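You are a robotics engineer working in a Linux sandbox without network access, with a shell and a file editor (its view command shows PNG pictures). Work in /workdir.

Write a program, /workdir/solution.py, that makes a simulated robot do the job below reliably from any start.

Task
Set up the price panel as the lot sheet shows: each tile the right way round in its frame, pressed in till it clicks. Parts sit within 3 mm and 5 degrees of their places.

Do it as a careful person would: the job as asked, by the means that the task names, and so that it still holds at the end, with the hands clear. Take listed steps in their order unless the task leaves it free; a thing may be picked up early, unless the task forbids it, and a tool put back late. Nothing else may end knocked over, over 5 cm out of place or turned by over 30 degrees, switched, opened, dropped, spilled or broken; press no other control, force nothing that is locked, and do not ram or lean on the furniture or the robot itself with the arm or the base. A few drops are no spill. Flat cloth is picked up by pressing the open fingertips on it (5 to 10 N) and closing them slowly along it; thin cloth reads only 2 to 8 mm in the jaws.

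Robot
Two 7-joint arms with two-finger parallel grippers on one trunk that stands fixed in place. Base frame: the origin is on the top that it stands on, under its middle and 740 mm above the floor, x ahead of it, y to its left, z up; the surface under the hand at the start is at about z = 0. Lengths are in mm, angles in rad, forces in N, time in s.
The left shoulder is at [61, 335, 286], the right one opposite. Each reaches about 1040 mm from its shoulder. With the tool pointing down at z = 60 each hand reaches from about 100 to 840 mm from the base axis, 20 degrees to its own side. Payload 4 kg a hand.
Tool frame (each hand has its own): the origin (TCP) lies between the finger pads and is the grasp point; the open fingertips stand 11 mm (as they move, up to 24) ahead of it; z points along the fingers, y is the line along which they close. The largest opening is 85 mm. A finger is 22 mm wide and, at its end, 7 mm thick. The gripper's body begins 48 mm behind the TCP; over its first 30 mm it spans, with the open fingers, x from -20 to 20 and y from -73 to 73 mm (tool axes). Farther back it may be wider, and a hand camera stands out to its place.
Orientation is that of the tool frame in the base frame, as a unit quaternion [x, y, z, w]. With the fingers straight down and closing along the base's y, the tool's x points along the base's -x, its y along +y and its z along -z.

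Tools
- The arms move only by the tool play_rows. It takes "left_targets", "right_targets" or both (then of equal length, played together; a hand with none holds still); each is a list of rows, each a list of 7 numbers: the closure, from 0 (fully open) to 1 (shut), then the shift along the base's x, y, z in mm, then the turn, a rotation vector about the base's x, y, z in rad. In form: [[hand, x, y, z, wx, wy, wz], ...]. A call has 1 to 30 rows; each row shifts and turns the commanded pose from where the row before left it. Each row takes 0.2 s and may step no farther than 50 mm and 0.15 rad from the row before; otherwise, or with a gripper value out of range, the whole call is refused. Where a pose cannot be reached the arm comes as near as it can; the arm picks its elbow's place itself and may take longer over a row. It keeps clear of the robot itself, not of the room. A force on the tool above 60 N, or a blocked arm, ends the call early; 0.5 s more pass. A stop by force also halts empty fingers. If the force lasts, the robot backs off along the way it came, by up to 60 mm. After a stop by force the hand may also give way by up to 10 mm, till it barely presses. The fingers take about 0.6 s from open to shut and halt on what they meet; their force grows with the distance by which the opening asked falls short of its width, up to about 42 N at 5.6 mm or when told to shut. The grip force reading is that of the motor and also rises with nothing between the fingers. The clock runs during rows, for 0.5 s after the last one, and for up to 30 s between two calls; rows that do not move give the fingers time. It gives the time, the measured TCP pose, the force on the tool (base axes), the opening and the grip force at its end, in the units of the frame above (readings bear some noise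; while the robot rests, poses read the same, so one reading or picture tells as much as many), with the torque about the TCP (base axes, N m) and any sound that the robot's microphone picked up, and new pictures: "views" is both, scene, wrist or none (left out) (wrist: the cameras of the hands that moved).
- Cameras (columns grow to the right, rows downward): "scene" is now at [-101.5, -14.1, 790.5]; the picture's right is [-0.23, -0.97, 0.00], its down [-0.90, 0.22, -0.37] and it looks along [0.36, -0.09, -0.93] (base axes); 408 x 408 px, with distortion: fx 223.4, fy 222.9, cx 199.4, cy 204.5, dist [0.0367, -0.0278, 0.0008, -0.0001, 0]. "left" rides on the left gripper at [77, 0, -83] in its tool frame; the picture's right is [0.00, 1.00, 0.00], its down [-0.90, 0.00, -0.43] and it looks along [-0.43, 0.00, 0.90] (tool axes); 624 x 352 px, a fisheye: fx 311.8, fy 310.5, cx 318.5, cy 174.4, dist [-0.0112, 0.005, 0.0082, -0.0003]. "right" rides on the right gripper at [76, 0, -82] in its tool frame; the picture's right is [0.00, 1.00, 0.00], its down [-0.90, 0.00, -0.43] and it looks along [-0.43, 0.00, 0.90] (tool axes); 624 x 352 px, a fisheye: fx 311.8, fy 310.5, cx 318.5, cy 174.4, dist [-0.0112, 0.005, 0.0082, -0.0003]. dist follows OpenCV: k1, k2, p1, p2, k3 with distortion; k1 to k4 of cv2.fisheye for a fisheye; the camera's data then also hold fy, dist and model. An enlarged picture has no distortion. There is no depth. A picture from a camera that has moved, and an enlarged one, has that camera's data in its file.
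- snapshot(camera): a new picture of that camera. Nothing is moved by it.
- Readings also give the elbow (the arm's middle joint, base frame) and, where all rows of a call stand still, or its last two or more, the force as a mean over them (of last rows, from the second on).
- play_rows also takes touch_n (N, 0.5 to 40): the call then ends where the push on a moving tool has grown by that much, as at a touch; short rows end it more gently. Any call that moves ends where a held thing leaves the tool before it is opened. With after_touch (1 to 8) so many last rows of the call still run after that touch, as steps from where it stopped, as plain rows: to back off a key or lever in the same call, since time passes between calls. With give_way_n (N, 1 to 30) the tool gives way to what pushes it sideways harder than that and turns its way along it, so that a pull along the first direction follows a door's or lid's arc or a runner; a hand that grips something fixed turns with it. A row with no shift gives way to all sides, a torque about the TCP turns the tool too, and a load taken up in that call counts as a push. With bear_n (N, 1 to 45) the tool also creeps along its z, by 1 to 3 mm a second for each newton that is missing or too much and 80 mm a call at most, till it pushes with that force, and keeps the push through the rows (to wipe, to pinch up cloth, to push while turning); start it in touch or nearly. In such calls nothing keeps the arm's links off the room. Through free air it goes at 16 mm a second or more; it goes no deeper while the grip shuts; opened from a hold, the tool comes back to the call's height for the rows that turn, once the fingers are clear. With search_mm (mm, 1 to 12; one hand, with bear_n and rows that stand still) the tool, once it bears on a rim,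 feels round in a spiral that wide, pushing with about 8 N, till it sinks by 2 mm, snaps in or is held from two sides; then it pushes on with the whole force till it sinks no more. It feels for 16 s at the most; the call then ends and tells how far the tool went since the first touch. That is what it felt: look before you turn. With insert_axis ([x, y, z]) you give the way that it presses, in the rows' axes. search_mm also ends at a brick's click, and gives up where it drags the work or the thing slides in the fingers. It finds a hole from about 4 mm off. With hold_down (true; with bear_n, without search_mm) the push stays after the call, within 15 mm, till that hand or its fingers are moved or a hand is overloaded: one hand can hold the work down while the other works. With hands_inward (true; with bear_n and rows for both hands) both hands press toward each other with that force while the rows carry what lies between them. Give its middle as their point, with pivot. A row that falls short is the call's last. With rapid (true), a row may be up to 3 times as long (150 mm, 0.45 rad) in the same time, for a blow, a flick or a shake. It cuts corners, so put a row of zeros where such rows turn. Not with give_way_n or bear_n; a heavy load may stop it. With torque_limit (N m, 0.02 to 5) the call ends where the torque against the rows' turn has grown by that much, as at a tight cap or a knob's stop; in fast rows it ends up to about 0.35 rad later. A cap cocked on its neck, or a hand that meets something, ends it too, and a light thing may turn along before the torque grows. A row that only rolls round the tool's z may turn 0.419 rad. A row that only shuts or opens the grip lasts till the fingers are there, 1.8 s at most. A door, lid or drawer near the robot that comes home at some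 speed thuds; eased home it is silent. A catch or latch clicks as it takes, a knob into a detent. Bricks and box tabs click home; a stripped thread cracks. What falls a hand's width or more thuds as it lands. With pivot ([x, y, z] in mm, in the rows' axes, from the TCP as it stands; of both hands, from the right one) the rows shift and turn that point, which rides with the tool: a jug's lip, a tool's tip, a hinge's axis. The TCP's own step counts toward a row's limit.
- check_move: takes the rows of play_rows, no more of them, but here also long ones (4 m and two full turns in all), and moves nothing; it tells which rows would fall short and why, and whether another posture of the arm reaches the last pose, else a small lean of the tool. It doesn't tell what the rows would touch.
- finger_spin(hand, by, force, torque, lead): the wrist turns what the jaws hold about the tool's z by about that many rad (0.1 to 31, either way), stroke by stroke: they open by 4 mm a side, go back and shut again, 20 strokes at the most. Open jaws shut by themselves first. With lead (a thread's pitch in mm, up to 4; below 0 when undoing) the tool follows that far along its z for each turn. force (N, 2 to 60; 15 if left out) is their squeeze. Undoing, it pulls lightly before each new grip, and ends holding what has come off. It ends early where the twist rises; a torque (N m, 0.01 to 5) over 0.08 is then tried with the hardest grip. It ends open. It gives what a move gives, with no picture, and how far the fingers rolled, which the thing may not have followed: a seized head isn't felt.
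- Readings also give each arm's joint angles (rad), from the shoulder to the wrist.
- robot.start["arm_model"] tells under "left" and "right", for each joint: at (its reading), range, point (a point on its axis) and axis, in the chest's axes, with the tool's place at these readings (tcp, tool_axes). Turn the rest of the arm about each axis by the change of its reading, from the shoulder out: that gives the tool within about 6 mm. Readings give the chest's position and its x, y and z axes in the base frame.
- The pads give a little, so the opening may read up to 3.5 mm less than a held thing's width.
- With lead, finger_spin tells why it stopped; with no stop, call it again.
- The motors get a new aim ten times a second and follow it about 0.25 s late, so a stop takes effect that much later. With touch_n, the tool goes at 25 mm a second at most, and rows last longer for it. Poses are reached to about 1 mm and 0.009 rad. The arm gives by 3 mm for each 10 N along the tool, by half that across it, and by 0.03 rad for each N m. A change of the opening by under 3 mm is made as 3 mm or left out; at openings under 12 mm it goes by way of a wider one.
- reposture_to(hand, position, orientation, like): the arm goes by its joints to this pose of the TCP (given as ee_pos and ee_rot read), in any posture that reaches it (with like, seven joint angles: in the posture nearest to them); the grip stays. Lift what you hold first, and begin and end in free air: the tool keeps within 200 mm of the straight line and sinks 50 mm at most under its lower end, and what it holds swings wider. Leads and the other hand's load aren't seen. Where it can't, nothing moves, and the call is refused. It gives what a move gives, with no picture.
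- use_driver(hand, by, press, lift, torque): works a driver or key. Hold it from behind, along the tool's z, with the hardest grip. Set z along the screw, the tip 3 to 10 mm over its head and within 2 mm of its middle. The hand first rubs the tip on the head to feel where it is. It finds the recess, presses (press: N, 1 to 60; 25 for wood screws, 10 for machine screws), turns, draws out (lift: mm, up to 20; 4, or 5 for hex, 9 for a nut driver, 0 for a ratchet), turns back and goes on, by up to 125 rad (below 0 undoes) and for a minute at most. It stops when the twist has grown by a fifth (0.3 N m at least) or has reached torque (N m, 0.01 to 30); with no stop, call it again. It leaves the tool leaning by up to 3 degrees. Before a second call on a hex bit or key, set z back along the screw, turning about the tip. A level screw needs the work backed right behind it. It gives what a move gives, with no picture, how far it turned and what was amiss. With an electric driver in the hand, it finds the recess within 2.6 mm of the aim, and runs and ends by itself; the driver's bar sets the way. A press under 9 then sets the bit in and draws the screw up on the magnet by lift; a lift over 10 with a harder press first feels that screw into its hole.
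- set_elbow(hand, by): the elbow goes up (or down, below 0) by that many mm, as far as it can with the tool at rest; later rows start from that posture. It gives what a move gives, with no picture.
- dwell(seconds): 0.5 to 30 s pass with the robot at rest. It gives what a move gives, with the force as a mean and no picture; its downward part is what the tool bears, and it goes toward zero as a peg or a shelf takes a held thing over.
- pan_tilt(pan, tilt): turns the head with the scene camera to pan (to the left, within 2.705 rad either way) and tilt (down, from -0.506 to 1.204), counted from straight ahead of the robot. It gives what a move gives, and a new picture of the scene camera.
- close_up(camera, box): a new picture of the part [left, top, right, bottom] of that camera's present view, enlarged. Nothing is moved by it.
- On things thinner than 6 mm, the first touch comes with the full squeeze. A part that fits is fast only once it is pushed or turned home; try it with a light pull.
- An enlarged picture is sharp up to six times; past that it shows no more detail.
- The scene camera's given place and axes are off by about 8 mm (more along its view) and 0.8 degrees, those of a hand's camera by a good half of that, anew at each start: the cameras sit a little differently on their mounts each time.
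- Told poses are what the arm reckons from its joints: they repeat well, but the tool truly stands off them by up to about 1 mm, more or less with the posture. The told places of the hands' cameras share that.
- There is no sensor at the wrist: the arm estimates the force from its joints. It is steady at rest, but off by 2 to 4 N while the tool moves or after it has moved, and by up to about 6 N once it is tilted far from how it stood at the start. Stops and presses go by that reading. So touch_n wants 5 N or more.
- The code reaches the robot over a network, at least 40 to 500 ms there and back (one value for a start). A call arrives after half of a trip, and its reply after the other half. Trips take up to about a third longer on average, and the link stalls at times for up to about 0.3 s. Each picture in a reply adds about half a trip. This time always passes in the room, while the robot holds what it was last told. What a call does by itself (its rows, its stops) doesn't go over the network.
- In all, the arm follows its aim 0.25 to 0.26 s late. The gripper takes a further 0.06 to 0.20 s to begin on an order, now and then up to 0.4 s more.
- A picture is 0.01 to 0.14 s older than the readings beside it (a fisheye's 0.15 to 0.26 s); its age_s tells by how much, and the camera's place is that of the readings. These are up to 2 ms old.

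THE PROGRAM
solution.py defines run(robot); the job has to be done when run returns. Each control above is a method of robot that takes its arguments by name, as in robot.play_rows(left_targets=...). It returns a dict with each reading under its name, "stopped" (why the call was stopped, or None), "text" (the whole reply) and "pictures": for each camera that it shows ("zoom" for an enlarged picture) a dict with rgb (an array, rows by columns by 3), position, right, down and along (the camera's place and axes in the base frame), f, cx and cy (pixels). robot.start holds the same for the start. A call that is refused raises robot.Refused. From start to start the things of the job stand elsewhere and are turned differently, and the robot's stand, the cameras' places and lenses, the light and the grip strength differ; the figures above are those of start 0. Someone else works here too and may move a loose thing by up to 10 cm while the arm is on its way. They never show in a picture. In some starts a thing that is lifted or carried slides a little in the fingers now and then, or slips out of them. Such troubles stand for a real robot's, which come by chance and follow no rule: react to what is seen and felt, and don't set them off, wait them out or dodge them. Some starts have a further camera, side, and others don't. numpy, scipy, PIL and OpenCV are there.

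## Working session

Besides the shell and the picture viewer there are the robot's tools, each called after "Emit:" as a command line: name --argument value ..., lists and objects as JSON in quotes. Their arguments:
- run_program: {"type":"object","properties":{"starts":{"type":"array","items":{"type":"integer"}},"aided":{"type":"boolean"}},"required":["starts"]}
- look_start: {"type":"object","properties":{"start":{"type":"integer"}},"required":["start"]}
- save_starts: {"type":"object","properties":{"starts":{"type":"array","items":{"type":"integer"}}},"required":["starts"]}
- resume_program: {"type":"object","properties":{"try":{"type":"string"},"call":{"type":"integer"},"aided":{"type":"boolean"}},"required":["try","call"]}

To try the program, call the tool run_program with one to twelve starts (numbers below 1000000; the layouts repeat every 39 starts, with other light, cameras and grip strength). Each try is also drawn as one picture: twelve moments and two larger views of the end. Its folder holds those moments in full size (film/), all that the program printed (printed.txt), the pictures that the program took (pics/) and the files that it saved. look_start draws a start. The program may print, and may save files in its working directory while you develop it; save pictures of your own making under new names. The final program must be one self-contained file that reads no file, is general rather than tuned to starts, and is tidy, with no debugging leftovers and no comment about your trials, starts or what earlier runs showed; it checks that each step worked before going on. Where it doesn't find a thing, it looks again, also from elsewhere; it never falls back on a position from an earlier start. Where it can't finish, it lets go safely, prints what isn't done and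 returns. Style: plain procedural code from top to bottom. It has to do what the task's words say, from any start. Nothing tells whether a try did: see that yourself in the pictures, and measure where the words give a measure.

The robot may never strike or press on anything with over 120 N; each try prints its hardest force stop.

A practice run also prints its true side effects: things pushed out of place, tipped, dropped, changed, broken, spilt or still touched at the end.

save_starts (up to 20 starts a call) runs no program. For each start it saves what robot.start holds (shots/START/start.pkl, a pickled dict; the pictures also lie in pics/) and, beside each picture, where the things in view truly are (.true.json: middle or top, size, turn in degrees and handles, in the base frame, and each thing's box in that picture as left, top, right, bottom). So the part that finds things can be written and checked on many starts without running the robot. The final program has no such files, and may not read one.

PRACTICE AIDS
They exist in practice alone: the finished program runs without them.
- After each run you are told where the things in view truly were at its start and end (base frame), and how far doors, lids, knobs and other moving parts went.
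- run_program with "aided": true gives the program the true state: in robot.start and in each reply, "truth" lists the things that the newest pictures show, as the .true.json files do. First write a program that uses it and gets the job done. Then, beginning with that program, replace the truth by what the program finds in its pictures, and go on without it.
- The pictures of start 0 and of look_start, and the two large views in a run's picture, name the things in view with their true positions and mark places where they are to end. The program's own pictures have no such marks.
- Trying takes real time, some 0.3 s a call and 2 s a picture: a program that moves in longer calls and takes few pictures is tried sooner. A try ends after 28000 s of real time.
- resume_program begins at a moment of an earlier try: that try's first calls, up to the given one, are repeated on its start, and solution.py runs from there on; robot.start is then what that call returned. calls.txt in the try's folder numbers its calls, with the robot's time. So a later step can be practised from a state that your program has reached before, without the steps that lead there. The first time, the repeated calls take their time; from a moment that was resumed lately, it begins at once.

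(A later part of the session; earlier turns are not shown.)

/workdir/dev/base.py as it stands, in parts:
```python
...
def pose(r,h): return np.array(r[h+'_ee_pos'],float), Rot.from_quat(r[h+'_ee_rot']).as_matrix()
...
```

Emit:
run_program --starts '[0]' --aided true

```text
start 0: the program ran to its end; ended at 188 s after 75 calls; force stops 0; side effects: none; picture: runs/005_start0/film.png
truly, at the start (base frame, mm): price panel middle [297.0, -178.0, 6.0], turned -87.0 degrees; hake tile middle [245.0, 72.0, 6.0], turned -84.0 degrees; grade tile middle [477.0, -464.0, 6.0], turned -127.0 degrees; northern zone tile middle [298.0, 349.0, 6.0], turned -154.0 degrees; wild caught tile middle [413.0, 23.0, 6.0], turned 1.0 degrees; line caught tile middle [430.0, 120.0, 6.0], turned -142.0 degrees; fresh tile middle [321.0, 113.0, 6.0], turned -80.0 degrees; number one tile middle [287.0, -438.0, 6.0], turned -112.0 degrees; number two tile middle [134.0, -575.0, 6.0], turned 58.0 degrees; number nine tile middle [223.0, -361.0, 6.0], turned 33.0 degrees; number five tile middle [42.0, -220.0, 6.0], turned -21.0 degrees; unit tile middle [386.0, -385.0, 6.0], turned -77.0 degrees; lot sheet middle [621.0, -25.0, 133.0], turned -92.0 degrees; sea bass tile middle [175.0, 90.0, 6.0], turned -90.0 degrees; number three tile middle [265.0, -520.0, 6.0], turned -91.0 degrees; number seven tile middle [180.0, -440.0, 6.0], turned -88.0 degrees
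truly, at the end (base frame, mm): price panel middle [297.0, -178.0, 6.0], turned -87.0 degrees; hake tile middle [245.0, 72.0, 6.0], turned -84.0 degrees; grade tile middle [477.0, -464.0, 6.0], turned -127.0 degrees; northern zone tile middle [298.0, 349.0, 6.0], turned -154.0 degrees; wild caught tile middle [413.0, 23.0, 6.0], turned 1.0 degrees; line caught tile middle [430.0, 120.0, 6.0], turned -142.0 degrees; fresh tile middle [321.0, 113.0, 6.0], turned -80.0 degrees; number one tile middle [287.0, -438.0, 6.0], turned -112.0 degrees; number two tile middle [134.0, -575.0, 6.0], turned 58.0 degrees; number nine tile middle [223.0, -361.0, 6.0], turned 33.0 degrees; number five tile middle [42.0, -220.0, 6.0], turned -21.0 degrees; unit tile middle [386.0, -385.0, 6.0], turned -77.0 degrees; sea bass tile middle [175.0, 90.0, 6.0], turned -90.0 degrees; lot sheet middle [621.0, -25.0, 133.0], turned -92.0 degrees
  0.59 -0.77  1.88  0.42  1.32  2.96] None
jump right dt 18.7 err [-0.   0.1  0.2] [-0.     0.002 -0.002] q [-0.79  0.52 -0.44  1.85  0.38  1.27 -2.99] [-0.74  0.5  -0.36  1.86  0.35  1.26 -2.95] None
jump right dt 18.8 err [ 0.6 -0.2 -0.4] [-0.002 -0.001 -0.002] q [-0.52  0.37 -0.54  2.12  0.19  1.16  2.99] [-0.52  0.37 -0.54  2.12  0.19  1.15  2.99] None
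jump right dt 18.6 err [-0.2 -0.2 -0.3] [-0.002  0.004  0.002] q [-0.78  0.13 -0.46  2.03  0.19  1.43 -2.89] [-0.68  0.12 -0.34  2.04  0.18  1.42 -2.88] None
jump right dt 2.9 err [-0.2 -0.2 -0.1] [ 0.004  0.002 -0.001] q [-0.87  0.19 -0.08  1.94  0.33  1.35 -2.48] [-0.86  0.19 -0.06  1.94  0.33  1.35 -2.48] None
refused [  75.49757327 -220.          253.69222296] it found no way there; nothing moved
jump right dt 17.2 err [-0.1  0.2 -0.4] [-0.002 -0.001  0.002] q [ 0.28  0.48 -0.07  1.59 -0.11  1.49  2.82] [ 0.25  0.48 -0.12  1.59 -0.1   1.48  2.8 ] None
jump right dt 3.5 err [-0.1 -0.2 -0.1] [-0.004  0.002 -0.002] q [ 0.42  0.08 -0.18  2.19  0.02  0.88  2.53] [ 0.42  0.08 -0.19  2.19  0.02  0.88  2.52] None
jump right dt 15.1 err [-0.3 -0.4 -0.2] [ 0.003 -0.    -0.002] q [ 0.42  0.08 -0.11  2.18  0.01  0.88 -2.11] [ 0.53  0.08  0.    2.19 -0.    0.87 -2.1 ] None
jump right dt 6.2 err [ 0.6 -0.5 -0. ] [ 0.002 -0.004  0.002] q [ 0.54  0.12 -0.    2.14  0.    0.88 -0.58] [ 0.49  0.12 -0.05  2.14  0.01  0.88 -0.59] None
jump right dt 6.1 err [ 0.1 -0.2 -0.1] [ 0.    -0.003  0.002] q [ 0.54  0.11 -0.07  2.15  0.01  0.88  0.96] [ 0.46  0.12 -0.16  2.15  0.02  0.88  0.94] None
jump right dt 12.4 err [0.1 0.4 0.2] [ 0.001 -0.001  0.001] q [ 0.87  0.4  -0.15  1.72  0.29  1.41 -2.7 ] [ 0.91  0.4  -0.1   1.73  0.27  1.41 -2.68] None
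t: 188.0
left_ee_pos: [380.3, 450.0, 400.1]
left_ee_rot: [0.003, 1.0, 0.0, 0.002]
left_ft_force: [-1.3, -0.9, -0.8]
left_ft_torque: [0.2, -0.21, -0.1]
left_finger_gap: 85.1
left_grip_force: 0.2
left_joint angles: [0.079, 0.056, 0.48, 1.508, -0.028, 1.581, -2.737]
left_elbow: [86.8, 334.1, 706.0]
right_ee_pos: [296.8, -104.7, 329.5]
right_ee_rot: [0.69, -0.69, 0.155, 0.154]
right_ft_force: [-1.3, 0.1, -1.6]
right_ft_torque: [-0.29, 0.0, 0.13]
right_finger_gap: 85.1
right_grip_force: 0.1
right_joint angles: [0.913, 0.302, -0.096, 1.522, 0.26, 1.693, -2.597]
right_elbow: [140.1, -235.1, 687.8]
right joints allow a turn about the tool's z of: [0.524, -6.283]
chest position: [-0.1, -0.0, 285.6]
chest axes: [[1.0, 0.0, 0.0], [0.0, 1.0, 0.0], [0.0, 0.0, 1.0]]
head pan, tilt: [-0.236, 1.196]
```

```bash
cd /workdir; head -16 runs/005_start0/printed.txt | cut -c1-200; python3 -c "
import pickle,cv2,numpy as np
sh=pickle.load(open('runs/005_start0/shots.pkl','rb'))
print([(i,t) for i,(t,r) in enumerate(sh)])
z=[cv2.resize(r['pictures']['zoom']['rgb'][::-1,::-1,::-1],(312,312),interpolation=cv2.INTER_AREA) for t,r in sh if t[0]=='z' and 'panel' not in t]
z+=[z[0]*0]*(-len(z)%4)
cv2.imwrite('/tmp/a.png',np.vstack([np.hstack(z[i:i+4]) for i in range(0,len(z),4)]))
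v=[r['pictures']['left']['rgb'][::-1,::-1,::-1] for t,r in sh if t in('v sheet','v pole')]
cv2.imwrite('/tmp/b.png',np.vstack([np.hstack(v[:2]),np.hstack(v[2:]+[v[0]*0]*(4-len(v)))]))
"
```

```text
jump left dt 2.1 err [-0.3  0.  -0.8] [ 0.003  0.002 -0.003] q [ 0.16  0.83 -0.43  1.25  0.1   1.51  2.6 ] [ 0.16  0.83 -0.43  1.25  0.1   1.52  2.6 ] None
jump left dt 2.4 err [ 0.1 -0.3 -0.2] [ 0.003 -0.001 -0.003] q [ 0.36  0.88 -0.39  1.12  0.03  1.54  2.47] [ 0.36  0.88 -0.38  1.12  0.03  1.54  2.48] None
jump left dt 3.0 err [0.4 0.3 0.5] [ 0.002 -0.003 -0.   ] q [ 0.25  0.61 -0.34  1.64 -0.04  1.29  2.59] [ 0.23  0.62 -0.37  1.64 -0.02  1.29  2.58] None
jump left dt 3.2 err [-0.1  0.8 -0.1] [-0.002 -0.004 -0.002] q [-0.35  0.49 -0.42  1.89  0.17  1.25  2.98] [-0.36  0.49 -0.43  1.9   0.18  1.24  2.98] None
jump left dt 3.5 err [-0.7 -0.2 -0.2] [ 0.002 -0.006 -0.002] q [ 0.35  0.55 -0.41  1.79 -0.09  1.18  2.45] [ 0.33  0.55 -0.45  1.79 -0.07  1.17  2.43] None
jump left dt 2.3 err [-0.3 -0.3  0.8] [ 0.    -0.003  0.   ] q [ 0.34  0.3  -0.45  1.89 -0.19  1.29  2.42] [ 0.32  0.3  -0.48  1.89 -0.18  1.29  2.41] None
jump left dt 3.2 err [-0.2  0.5  0. ] [ 0.001 -0.003  0.004] q [-0.17  0.12 -0.45  2.12 -0.07  1.34  2.89] [-0.13  0.12 -0.41  2.12 -0.08  1.34  2.89] None
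no ik [505.78449817 -25.         482.15512259]
jump left dt 17.4 err [ 0.1  0.1 -0.5] [ 0.001  0.002 -0.002] q [ 1.19  0.35 -0.37  2.02  1.37  1.35 -2.32] [ 1.2   0.35 -0.37  2.02  1.37  1.35 -2.32] None
jump left dt 6.5 err [-0.  -0.4 -0.2] [-0.    -0.005  0.   ] q [ 0.5   0.53 -0.34  1.21 -0.27  1.84 -0.85] [ 0.51  0.53 -0.34  1.21 -0.27  1.83 -0.85] None
jump left dt 4.1 err [-0.7 -0.6 -0.3] [-0.     0.     0.004] q [ 0.32 -0.57  0.13  2.2  -0.42  1.61 -1.35] [ 0.28 -0.57  0.11  2.2  -0.42  1.62 -1.33] None
jump left dt 5.4 err [0.4 0.2 0. ] [ 0.    -0.004 -0.004] q [ 0.11  0.06  0.51  1.51 -0.03  1.58 -2.74] [ 0.08  0.06  0.48  1.51 -0.03  1.58 -2.74] None
jump right dt 3.2 err [ 0.2  0.  -0.3] [ 0.001  0.002 -0.004] q [-0.56  0.96 -0.78  1.13  0.58  1.72  2.98] [-0.57  0.97 -0.79  1.13  0.58  1.72  2.97] None
jump right dt 2.8 err [-0.2 -0.2  0.2] [-0.002 -0.001 -0.002] q [-0.57  0.76 -0.78  1.57  0.43  1.48  2.82] [-0.57  0.76 -0.78  1.57  0.44  1.48  2.81] None
jump right dt 2.5 err [-0.3  0.1  0.2] [-0.003 -0.001 -0.003] q [-0.79  0.58 -0.76  1.88  0.42  1.32  2.96] [-0.8   0.59 -0.77  1.88  0.42  1.32  2.96] None
jump right dt 18.7 err [-0.   0.1  0.2] [-0.     0.002 -0.002] q [-0.79  0.52 -0.44  1.85  0.38  1.27 -2.99] [-0.74  0.5  -0.36  1.86  0.35  1.26 -2.95] None
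[(0, 'v line caught tile'), (1, 'z line caught tile'), (2, 'v wild caught tile'), (3, 'z wild caught tile'), (4, 'v fresh tile'), (5, 'z fresh tile'), (6, 'v northern zone tile'), (7, 'z northern zone tile'), (8, 'v hake tile'), (9, 'z hake tile'), (10, 'v sea bass tile'), (11, 'z sea bass tile'), (12, 'v central zone tile'), (13, 'z central zone tile'), (14, 'v sheet'), (15, 'z sheet'), (16, 'v sheet'), (17, 'z sheet'), (18, 'v pole'), (19, 'v pole'), (20, 'v grade tile'), (21, 'z grade tile'), (22, 'v unit tile'), (23, 'z unit tile'), (24, 'v number one tile'), (25, 'z number one tile'), (26, 'v number three tile'), (27, 'z number three tile'), (28, 'v number nine tile'), (29, 'z number nine tile'), (30, 'v number seven tile'), (31, 'z number seven tile'), (32, 'v number two tile'), (33, 'z number two tile'), (34, 'v panel'), (35, 'z panel'), (36, 'v panel'), (37, 'z panel'), (38, 'v panel'), (39, 'z panel'), (40, 'v panel'), (41, 'z panel'), (42, 'v panel'), (43, 'z panel'), (44, 'v panel'), (45, 'z panel')]
```

View /tmp/a.png

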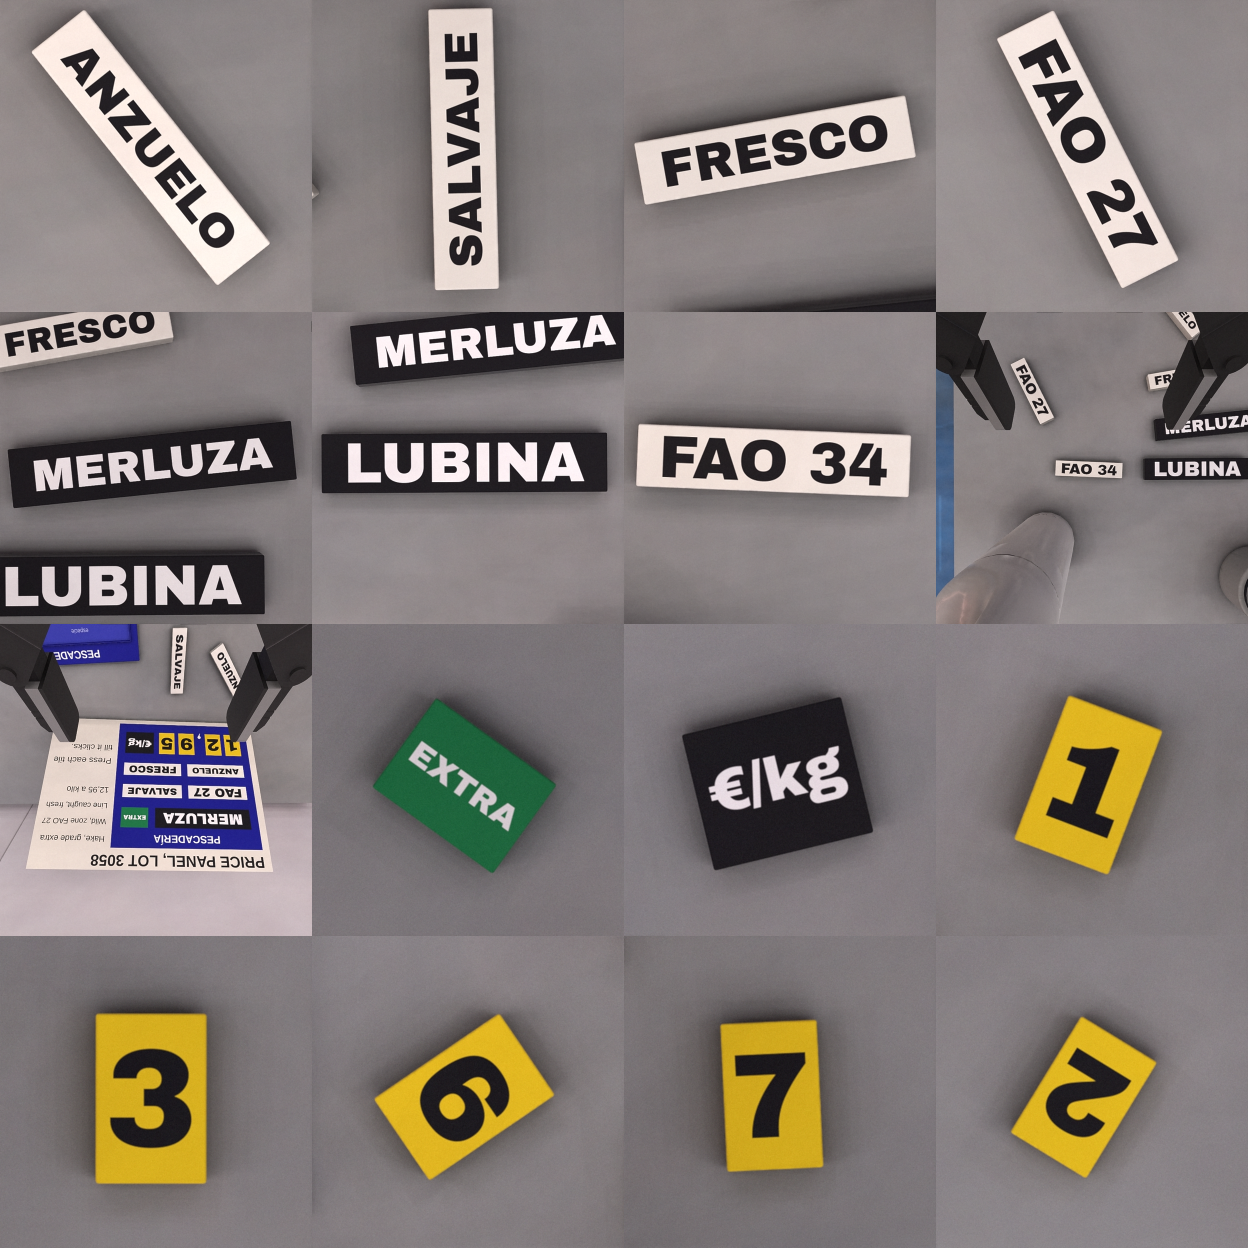

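View /tmp/b.png

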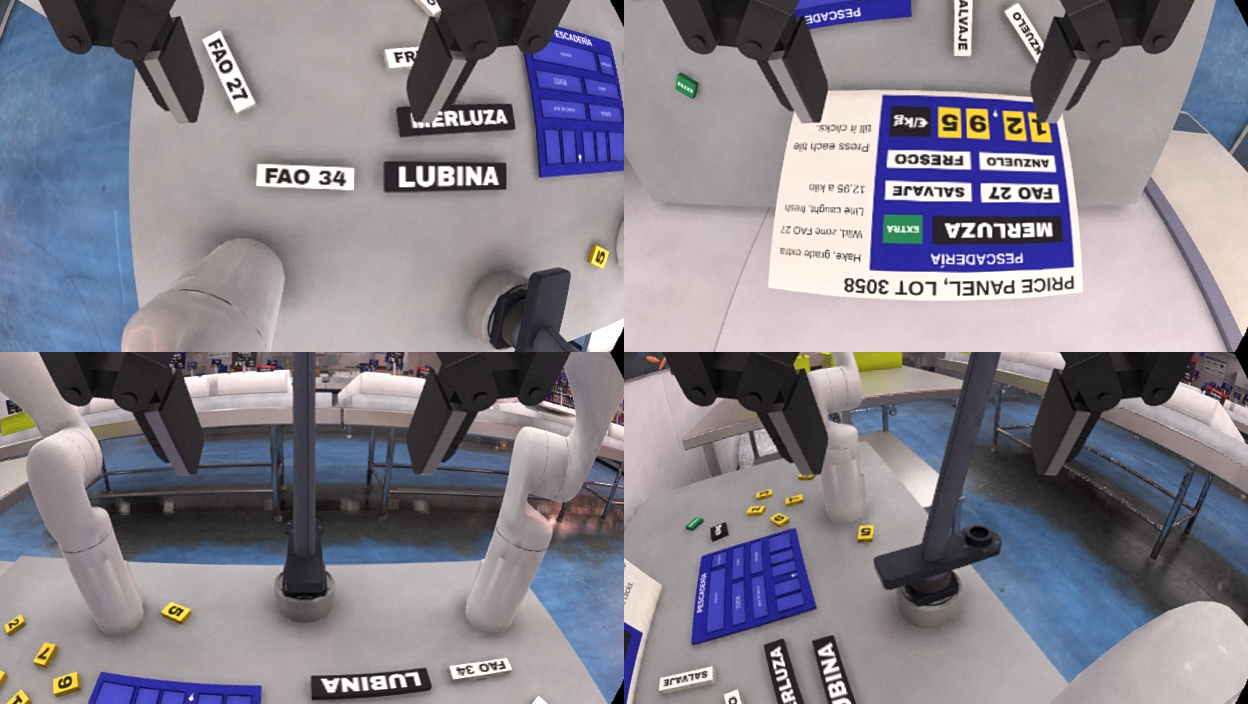

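```bash
cd /workdir
cat > dev/off.py <<'E'
import numpy as np, cv2, pickle
from scipy.spatial.transform import Rotation as Rot
from scipy.optimize import least_squares
from scipy import ndimage as ndi
np.set_printoptions(precision=2,suppress=True,linewidth=170)
def rz(a): return Rot.from_rotvec([0,0,a]).as_matrix()
def axes(p):
    return Rot.from_matrix(np.array([p['right'],p['down'],p['along']]).T).as_matrix()
def proj(p,X,cal=np.zeros(6)):
    A=axes(p); o=p['position']+A@cal[:3]; A=A@Rot.from_rotvec(cal[3:]).as_matrix()
    v=(X-o)@A; x,y,z=v[...,0],v[...,1],v[...,2]
    if p.get('model')!='fisheye': return np.stack([p['cx']+p['f']*x/z,p['cy']+p['f']*y/z],-1)
    r=np.hypot(x,y)+1e-9; th=np.arctan2(r,z); k=p['dist']
    d=th*(1+k[0]*th**2+k[1]*th**4+k[2]*th**6+k[3]*th**8)
    return np.stack([p['cx']+p['f']*d*x/r,p['cy']+p['fy']*d*y/r],-1)
def samp(img,uv):
    uv=uv.astype(np.float32); return cv2.remap(img,uv[...,0],uv[...,1],cv2.INTER_CUBIC)
def grid(w,h,s,z=0):
    xs=(np.arange(round(w*s))+.5)/s-w/2; ys=h/2-(np.arange(round(h*s))+.5)/s
    X,Y=np.meshgrid(xs,ys); return np.stack([X,Y,X*0+z],-1)
def place(P,pose): return P@rz(pose[2]).T+[pose[0],pose[1],0]
E
cat > dev/mkfaces.py <<'E'
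import sys; sys.path.insert(0,'dev')
from off import *
import json
def face(p,t):
    w,h=t['size'][:2]; pose=[*t['centre'][:2],np.radians(t['yaw'])]
    img=p['rgb'].astype(np.float32)
    s=8; m=12
    o=samp(img,proj(p,place(grid(w+2*m,h+2*m,s,11),pose)))
    # find the rectangle
    bg=np.median(np.concatenate([o[:8].reshape(-1,3),o[-8:].reshape(-1,3)]),0)
    d=np.linalg.norm(o-bg,axis=2)>55
    d=ndi.binary_fill_holes(ndi.binary_closing(d,iterations=3)); lab,n=ndi.label(ndi.binary_opening(d,iterations=3)); d=lab==lab[lab.shape[0]//2,lab.shape[1]//2]
    r=cv2.minAreaRect(np.argwhere(d)[:,::-1].astype(np.float32)); q=cv2.boxPoints(r)
    c=q.mean(0); q=np.array([q[np.argmax((q-c)@v)] for v in([-1/w,-1/h],[1/w,-1/h],[1/w,1/h],[-1/w,1/h])])
    for it in range(3):
        L=[]
        for i in range(4):
            a,b=q[i],q[(i+1)%4]; e=(b-a)/np.linalg.norm(b-a); n=np.array([e[1],-e[0]])
            B=a+np.linspace(.1,.9,60)[:,None]*(b-a); off=np.arange(-8,8.01,.25)
            pr=samp(o,B[:,None]+off[None,:,None]*n)
            g=ndi.gaussian_filter1d(np.linalg.norm(np.gradient(ndi.gaussian_filter1d(pr,3,0),axis=1),axis=2),3,1)
            k=np.argmax(g,1); P=B+off[k][:,None]*n
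            vx,vy,x0,y0=cv2.fitLine(P.astype(np.float32),cv2.DIST_HUBER,0,.01,.01)[:,0]
            L.append(np.array([vy,-vx,vx*y0-vy*x0]))
        q=np.array([np.cross(L[i-1],L[i]) for i in range(4)]); q=q[:,:2]/q[:,2:]
    dims=[np.linalg.norm(q[i]-q[(i+1)%4])/s for i in range(4)]
    H=cv2.getPerspectiveTransform(q.astype(np.float32),np.float32([[0,0],[w*s,0],[w*s,h*s],[0,h*s]])-.5)
    f=cv2.warpPerspective(o,H,(int(w*s),int(h*s)),flags=cv2.INTER_CUBIC)
    g=f[...,:2].mean(2) if 'grade' not in t['name'] else f[...,0]
    inner=g[8:-8,8:-8]; base=np.median(np.r_[g[8:14,8:-8].ravel(),g[-14:-8,8:-8].ravel()])
    far=np.abs(inner-base); ink=np.median(inner[far>0.7*np.percentile(far,99)])
    a=np.clip((g-base)/(ink-base),0,1); a[:8]=a[-8:]=0; a[:,:8]=a[:,-8:]=0
    ys,xs=np.nonzero(a>.5)
    print(t['name'],np.round(dims,2),'ink box',np.round([(xs.min())/s-w/2,(xs.max()+1)/s-w/2,h/2-ys.min()/s,h/2-(ys.max()+1)/s],2),'rgb',np.median(f[8:14,8:-8].reshape(-1,3),0),ink)
    return a
if __name__=='__main__':
    T={t['name']:t for t in json.load(open('shots/0/pics/000_scene.true.json'))['things']}
    T['central zone tile']=dict(centre=[175,260,6],yaw=-93,size=[105,24,11],name='central zone tile')
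    F={}
    for tag,r in pickle.load(open('runs/005_start0/shots.pkl','rb')):
        if tag[0]=='z' and tag[2:] in T and 'tile' in tag: F[tag[2:]]=face(r['pictures']['zoom'],T[tag[2:]])
    pickle.dump(F,open('dev/faces8.pkl','wb'))
E
python3 dev/mkfaces.py
cat > /tmp/p.py <<'E'
import sys; sys.path.insert(0,'dev')
from off import *
sh=pickle.load(open('runs/005_start0/shots.pkl','rb'))
Z=[r['pictures']['zoom'] for t,r in sh if t=='z panel']
o=[samp(p['rgb'],proj(p,place(grid(270,256,2,6),[297,-178,np.radians(-87)])))[...,::-1] for p in Z]
cv2.imwrite('/tmp/a.png',np.vstack([np.hstack(o[:3]),np.hstack(o[3:])]))
E
python3 /tmp/p.py
```

```text
line caught tile [106.89  30.01 106.83  29.53] ink box [-49.88  51.5    7.25 -11.  ] rgb [104.7   99.61  99.88] 245.98354
wild caught tile [111.26  48.   111.14  48.  ] ink box [-51.5   45.88   6.5   -5.62] rgb [119.12 112.24 111.63] 225.75055
fresh tile [104.2   26.11 104.17  27.91] ink box [-51.5   51.38  11.    -7.5 ] rgb [68.81 63.78 63.45] 30.963139
northern zone tile [109.36  28.52 105.81  28.65] ink box [-50.75  51.5    8.25 -11.  ] rgb [100.36  95.57  96.41] 235.60052
hake tile [163.    37.74 162.91  34.77] ink box [-66.75  70.     8.    -9.62] rgb [59.9  55.39 56.57] 225.16281
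sea bass tile [165.35  40.36 162.85  36.05] ink box [-64.75  70.12   9.38 -11.88] rgb [89.79 84.42 85.65] 246.5527
central zone tile [105.1   30.08 104.21  31.28] ink box [-51.5   51.25  11.    -9.  ] rgb [108.91 102.69 103.14] 33.21588
grade tile [50.6  36.15 49.49 36.79] ink box [-13.88  19.5    1.5   -4.88] rgb [70.6  67.63 70.34] 209.85605
unit tile [57.73 48.62 61.26 50.55] ink box [-19.88  19.     5.   -11.5 ] rgb [98.63 93.67 96.7 ] 224.04321
number one tile [35.22 49.28 37.74 48.8 ] ink box [-11.38  12.75  17.88 -22.  ] rgb [97.88 92.4  94.66] 199.68082
number three tile [38.62 46.59 37.11 52.27] ink box [-11.    12.12  19.62 -22.  ] rgb [94.12 89.65 91.19] 193.36563
number nine tile [36.62 52.06 33.65 52.82] ink box [-14.    12.    20.62 -17.88] rgb [100.09  93.67  91.96] 204.58188
number seven tile [35.97 46.57 33.52 48.05] ink box [-10.88  14.    20.75 -22.  ] rgb [64.72 59.13 59.93] 187.95273
number two tile [34.18 49.02 35.84 47.12] ink box [-14.    10.38  22.   -20.25] rgb [223.76 182.91  33.34] 202.89252
```

View /tmp/a.png

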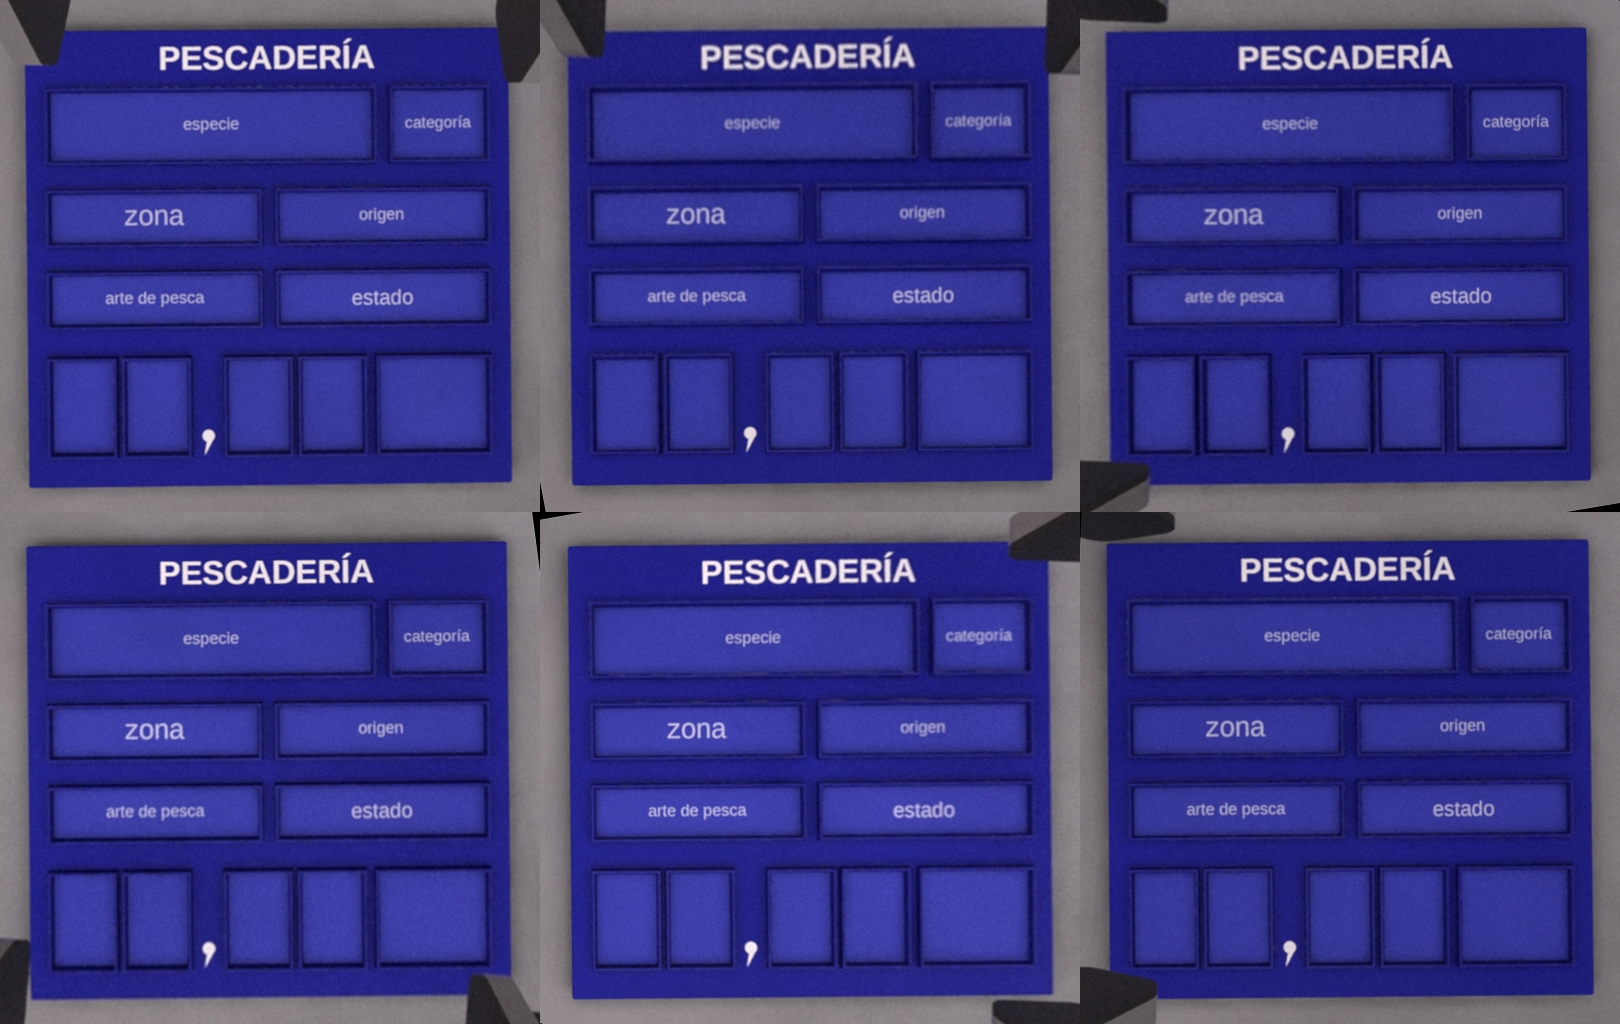

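```bash
cd /workdir; python3 - <<'E'
s=open('dev/mkfaces.py').read()
s=s.replace("d=np.linalg.norm(o-bg,axis=2)>55","""n=t['name']; gr=o.mean(2)
    d=(o[...,0]-o[...,2]>70) if 'number' in n else (o[...,1]-o[...,0]>35) if 'grade' in n else (gr<48) if any(k in n for k in('hake','bass','unit')) else gr>185""")
open('dev/mkfaces.py','w').write(s)
E
python3 dev/mkfaces.py
cat > /tmp/ba.py <<'E'
import sys; sys.path.insert(0,'dev')
from off import *
sh=pickle.load(open('runs/005_start0/shots.pkl','rb'))
Z=[r['pictures']['zoom'] for t,r in sh if t=='z panel']
V=[r['pictures']['right'] for t,r in sh if t=='v panel']
pose=[297,-178,np.radians(-87)]
s=4
G=place(grid(270,256,s,6),pose)
ref=samp(Z[3]['rgb'].astype(np.float32),proj(Z[3],G))[...,1]
feats={'PES':(-42,100,12,9),'RIA':(40,100,15,9),'especie':(-29,65,16,6),'categ':(83,66,18,6),'zona':(-58,19,17,7),'origen':(56,20,14,6),'arte':(-58,-22,27,6),'estado':(56,-21,17,6),'comma':(-30,-93,5,8)}
obs=[]
for k,p in enumerate(Z+V):
    o=samp(p['rgb'].astype(np.float32),proj(p,G))[...,1]
    for j,(n,(x,y,w,h)) in enumerate(feats.items()):
        u,v=int((x+135)*s),int((128-y)*s)
        t=ref[v-h*s:v+h*s,u-w*s:u+w*s]; m=20
        c=cv2.matchTemplate(o[v-h*s-m:v+h*s+m,u-w*s-m:u+w*s+m],t,cv2.TM_CCOEFF_NORMED)
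        _,mx,_,(a,b)=cv2.minMaxLoc(c)
        if mx<.6 or min(a,b)<1 or max(a,b)>2*m-1: continue
        da=a-m+(c[b,a-1]-c[b,a+1])/2/(c[b,a-1]-2*c[b,a]+c[b,a+1]); db=b-m+(c[b-1,a]-c[b+1,a])/2/(c[b-1,a]-2*c[b,a]+c[b+1,a])
        obs.append((k,j,proj(p,place(np.array([x+da/s,y-db/s,6.]),pose))))
P0=np.array([[x,y,6.] for x,y,w,h in feats.values()])
for name,idx,freef in(('zoom',range(6),0),('zoom+f',range(6),1),('native',range(6,12),0),('native+f',range(6,12),1)):
    def res(x):
        P=place(x[7:].reshape(-1,3),pose); out=[]
        for k,j,uv in obs:
            if k in idx:
                p=dict((Z+V)[k]); p['f']*=1+x[6]*freef
                if 'fy' in p: p['fy']*=1+x[6]*freef
                out.append((proj(p,P[j],x[:6])-uv)*300/p['f'])
        return np.r_[np.concatenate(out),x[6]*1e-3]
    r=least_squares(res,np.r_[np.zeros(7),P0.ravel()],x_scale='jac')
    print(name,'cal',r.x[:3],np.degrees(r.x[3:6]),'f',r.x[6],'rms mm',np.sqrt((r.fun**2).mean()),len(r.fun)); print((r.x[7:].reshape(-1,3)-P0).T)
E
python3 /tmp/ba.py
```

```text
line caught tile [104.28  23.78 104.28  23.91] ink box [-44.    43.12   5.75  -5.75] rgb [254.06 239.32 230.91] 33.62277
wild caught tile [104.2   23.86 104.21  23.8 ] ink box [-43.62  43.38   6.25  -6.12] rgb [235.55 221.36 213.86] 30.056465
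fresh tile [104.23  23.78 104.17  23.85] ink box [-42.88  43.38   6.88  -6.88] rgb [235.6  221.9  214.76] 30.568626
northern zone tile [104.28  23.86 104.28  23.86] ink box [-42.5   43.25   8.    -8.  ] rgb [243.76 228.97 222.4 ] 32.47693
hake tile [162.99  33.59 162.89  33.71] ink box [-67.88  69.     9.12  -9.  ] rgb [28.99 25.65 29.24] 225.1421
sea bass tile [162.89  33.66 163.01  33.75] ink box [-66.88  68.75  11.62 -11.38] rgb [32.74 29.3  33.33] 246.68918
central zone tile [104.48  23.81 104.44  23.87] ink box [-42.5   43.75   8.12  -8.12] rgb [244.19 228.3  220.57] 32.959297
grade tile [43.77 32.26 43.77 32.34] ink box [-19.    19.12   3.62  -3.62] rgb [28.54 98.24 59.07] 209.69336
unit tile [51.46 43.75 51.4  43.75] ink box [-22.5   22.5    9.62  -9.5 ] rgb [28.86 25.75 30.19] 223.93741
number one tile [28.65 43.91 28.65 43.9 ] ink box [ -8.62  10.88  13.   -12.88] rgb [223.83 181.37  32.6 ] 25.995794
number three tile [28.63 43.93 28.63 43.96] ink box [-11.    10.88  13.5  -13.38] rgb [213.41 173.78  30.56] 25.290329
number nine tile [28.6  43.86 28.62 43.86] ink box [-11.25  10.88  13.38 -13.38] rgb [225.17 182.42  33.3 ] 27.367138
number seven tile [28.96 44.36 28.96 44.4 ] ink box [-10.88  10.88  13.   -12.88] rgb [207.82 167.9   29.57] 25.059258
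number two tile [28.95 44.36 28.94 44.35] ink box [-10.75  10.62  13.12 -13.12] rgb [224.24 183.37  33.  ] 28.985239
zoom cal [  1.76   2.02 -14.21] [ 0.05 -0.44  1.31] f -1.289977357630083e-17 rms mm 0.12123216319361539 109
[[ 1.11  4.51  0.76  5.44 -1.58  3.13 -2.62  2.08 -3.28]
 [ 6.08  4.02  4.32  1.51  3.17  0.31  1.5  -1.38 -2.08]
 [ 2.41  2.41  2.37  2.41  2.38  2.35  2.35  2.35  2.32]]
zoom+f cal [  1.76   1.54 -13.45] [ 0.02 -0.44  1.3 ] f 0.005002237329998232 rms mm 0.11982956143630738 109
[[ 1.37  4.21  0.95  4.85 -1.17  2.72 -2.2   1.68 -3.05]
 [ 5.38  3.34  3.84  1.07  3.02  0.17  1.64 -1.22 -1.45]
 [ 2.19  2.18  2.21  2.18  2.23  2.2   2.2   2.2   2.12]]
native cal [  0.93   2.45 -13.71] [ 0.05 -0.12  0.67] f -8.603265213395301e-17 rms mm 0.13756760556878242 109
[[-0.02  3.21 -0.05  4.38 -1.7   2.68 -2.25  2.22 -2.08]
 [ 5.36  4.27  3.86  2.28  2.43  0.99  0.82 -0.67 -2.25]
 [ 2.59  2.66  2.58  2.79  2.42  2.51  2.62  2.51  2.5 ]]
native+f cal [  0.93   1.59 -13.1 ] [ 0.03 -0.12  0.67] f 0.015287190083073185 rms mm 0.13340399412989495 109
[[ 0.69  2.48  0.43  2.9  -0.72  1.72 -1.26  1.27 -1.54]
 [ 3.58  2.5   2.73  1.12  2.08  0.65  1.15 -0.31 -0.65]
 [ 2.21  2.26  2.22  2.38  2.07  2.15  2.26  2.14  2.1 ]]
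```

```bash
cd /workdir; cat > dev/mkpanel.py <<'E'
import sys; sys.path.insert(0,'dev')
from off import *
sh=pickle.load(open('runs/005_start0/shots.pkl','rb'))
Z=[r['pictures']['zoom'] for t,r in sh if t=='z panel']
def quad(rgb,white=False):
    o=rgb.astype(np.float32); b=o[...,2]-o[...,0]
    f=o[...,0] if white else b
    d=ndi.binary_fill_holes(b>45); lab,n=ndi.label(d); d=lab==np.argmax(np.bincount(lab.ravel())[1:])+1
    hull=cv2.convexHull(np.argwhere(d)[:,::-1].astype(np.float32))
    q=cv2.approxPolyN(hull,4)[0].astype(float)
    for it in range(3):
        L=[]
        for i in range(4):
            a,b=q[i],q[(i+1)%4]; e=(b-a)/np.linalg.norm(b-a); n=np.array([e[1],-e[0]])
            B=a+np.linspace(.17,.83,100)[:,None]*(b-a); off=np.arange(-4,4.01,.1)
            pr=ndi.map_coordinates(f,(B[:,None]+off[None,:,None]*n).transpose(2,0,1)[::-1],order=3)
            g=ndi.gaussian_filter1d(np.abs(np.gradient(ndi.gaussian_filter1d(pr,3,0),axis=1)),4,1)
            P=B+off[np.argmax(g,1)][:,None]*n
            vx,vy,x0,y0=cv2.fitLine(P.astype(np.float32),cv2.DIST_HUBER,0,.01,.01)[:,0]
            L.append(np.array([vy,-vx,vx*y0-vy*x0]))
        q=np.array([np.cross(L[i-1],L[i]) for i in range(4)]); q=q[:,:2]/q[:,2:]
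    return q
C=np.array([[-125,118,6],[125,118,6],[125,-118,6],[-125,-118,6.]])
s=8
outs=[]
for k in (0,5):
    p=Z[k]; q=quad(p['rgb']); e=proj(p,place(C,[297,-178,np.radians(-87)]))
    q=np.array([q[np.argmin(np.linalg.norm(q-x,axis=1))] for x in e])
    print(np.linalg.norm(q-np.roll(q,1,0),axis=1)*342.5/p['f'])
    H=cv2.getPerspectiveTransform(q.astype(np.float32),np.float32([[0,0],[250*s,0],[250*s,236*s],[0,236*s]])-.5)
    outs.append(cv2.warpPerspective(p['rgb'].astype(np.float32),H,(250*s,236*s),flags=cv2.INTER_CUBIC))
M=np.mean(outs,0); np.save('dev/panel8.npy',M)
p=sh[17][1]['pictures']['zoom']; q=quad(p['rgb'],True); print(q)
c=q.mean(0); q=np.array([q[np.argmax((q-c)@v)] for v in([-1,-1],[1,-1],[1,1],[-1,1])])
for k in (0,):
  H=cv2.getPerspectiveTransform(q.astype(np.float32),np.float32([[0,0],[250*s,0],[250*s,236*s],[0,236*s]])-.5)
  Sx=cv2.warpPerspective(p['rgb'].astype(np.float32),H,(250*s,236*s),flags=cv2.INTER_CUBIC)
np.save('dev/sheet8.npy',Sx); np.save('dev/sheetq.npy',q)
m=ndi.binary_fill_holes(~(Sx[...,2]-Sx[...,0]>55)&(np.pad(np.ones((230*s,244*s),bool),3*s)))
lab,n=ndi.label(ndi.binary_opening(m,iterations=20))
for i,sl in enumerate(ndi.find_objects(lab)):
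    ys,xs=np.nonzero(lab==i+1)
    if len(xs)>500*s*s: print(np.round([xs.mean()/s-125,118-ys.mean()/s,xs.std()*12**.5/s,ys.std()*12**.5/s],1))
cv2.imwrite('/tmp/a.png',cv2.resize(np.hstack([np.clip(M*1.6,0,255),Sx])[...,::-1],None,fx=.45,fy=.45,interpolation=cv2.INTER_AREA))
def mins(pr,off,sign):
    pr=ndi.gaussian_filter1d(pr,1.5); base=ndi.median_filter(pr,60)
    i=[k for k in range(1,len(pr)-1) if pr[k]<pr[k-1] and pr[k]<=pr[k+1] and pr[k]<base[k]-6]
    return np.round(off+sign*(np.array(i)+.5)/s,1)
for y in (76,28,-14,-70): print('y',y,mins(M[int((118-y-3)*s):int((118-y+3)*s),:,2].mean(0),-125,1))
for x in (-95,-60,40,95): print('x',x,mins(M[:,int((125+x-3)*s):int((125+x+3)*s),2].mean(1),118,-1))
E
python3 dev/mkpanel.py
```

```text
[237.76 251.15 236.55 251.26]
[236.51 249.95 236.49 251.29]
[[383.49 424.48]
 [135.51 416.56]
 [ 98.09 171.51]
 [402.82 176.16]]
[-29.1  68.2 164.   34.1]
[88.1 68.2 44.7 32.9]
[-58.6  21.  106.1  25.3]
[ 58.5  20.9 105.8  25.3]
[-58.6 -21.  106.1  25.4]
[ 58.5 -21.1 105.9  25.4]
[-99.8 -83.3  38.3  61. ]
[ -6.  -76.2  32.6  48.8]
[-58.2 -76.1  32.6  48.7]
[ 31.9 -76.2  32.4  48.8]
[ 84.  -76.2  54.   46.1]
y 76 [-112.7   54.4   62.7  112.9  124.7]
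y 28 [-112.8   -5.1   -2.7    3.1  112.9  124.6]
y -14 [-112.8   -5.1   -2.7    3.1  112.9  124.8]
y -70 [-112.8  -78.3  -74.4  -42.3  -40.3  -24.2  -21.9   10.1   13.9   48.4   54.6  112.9]
x -95 [  89.3   86.6   50.6   48.3   36.3   34.1    8.1    5.8   -6.2  -34.3  -50.6 -100.8 -117.6]
x -60 [  89.3   86.6   50.6   48.3   36.3    8.1    5.8   -6.2  -21.6  -34.3  -50.6 -100.8 -117.6]
x 40 [ 110.1   96.7   89.4   86.6   50.6   48.1   36.4    8.1   -6.1  -34.2  -50.6 -100.8 -117.7]
x 95 [  89.4   86.6   50.6   48.4   36.4    8.2   -6.1  -34.2  -50.6 -100.8 -117.6][ WARN:0@1.315] global loadsave.cpp:1063 imwrite_ Unsupported depth image for selected encoder is fallbacked to CV_8U.
```

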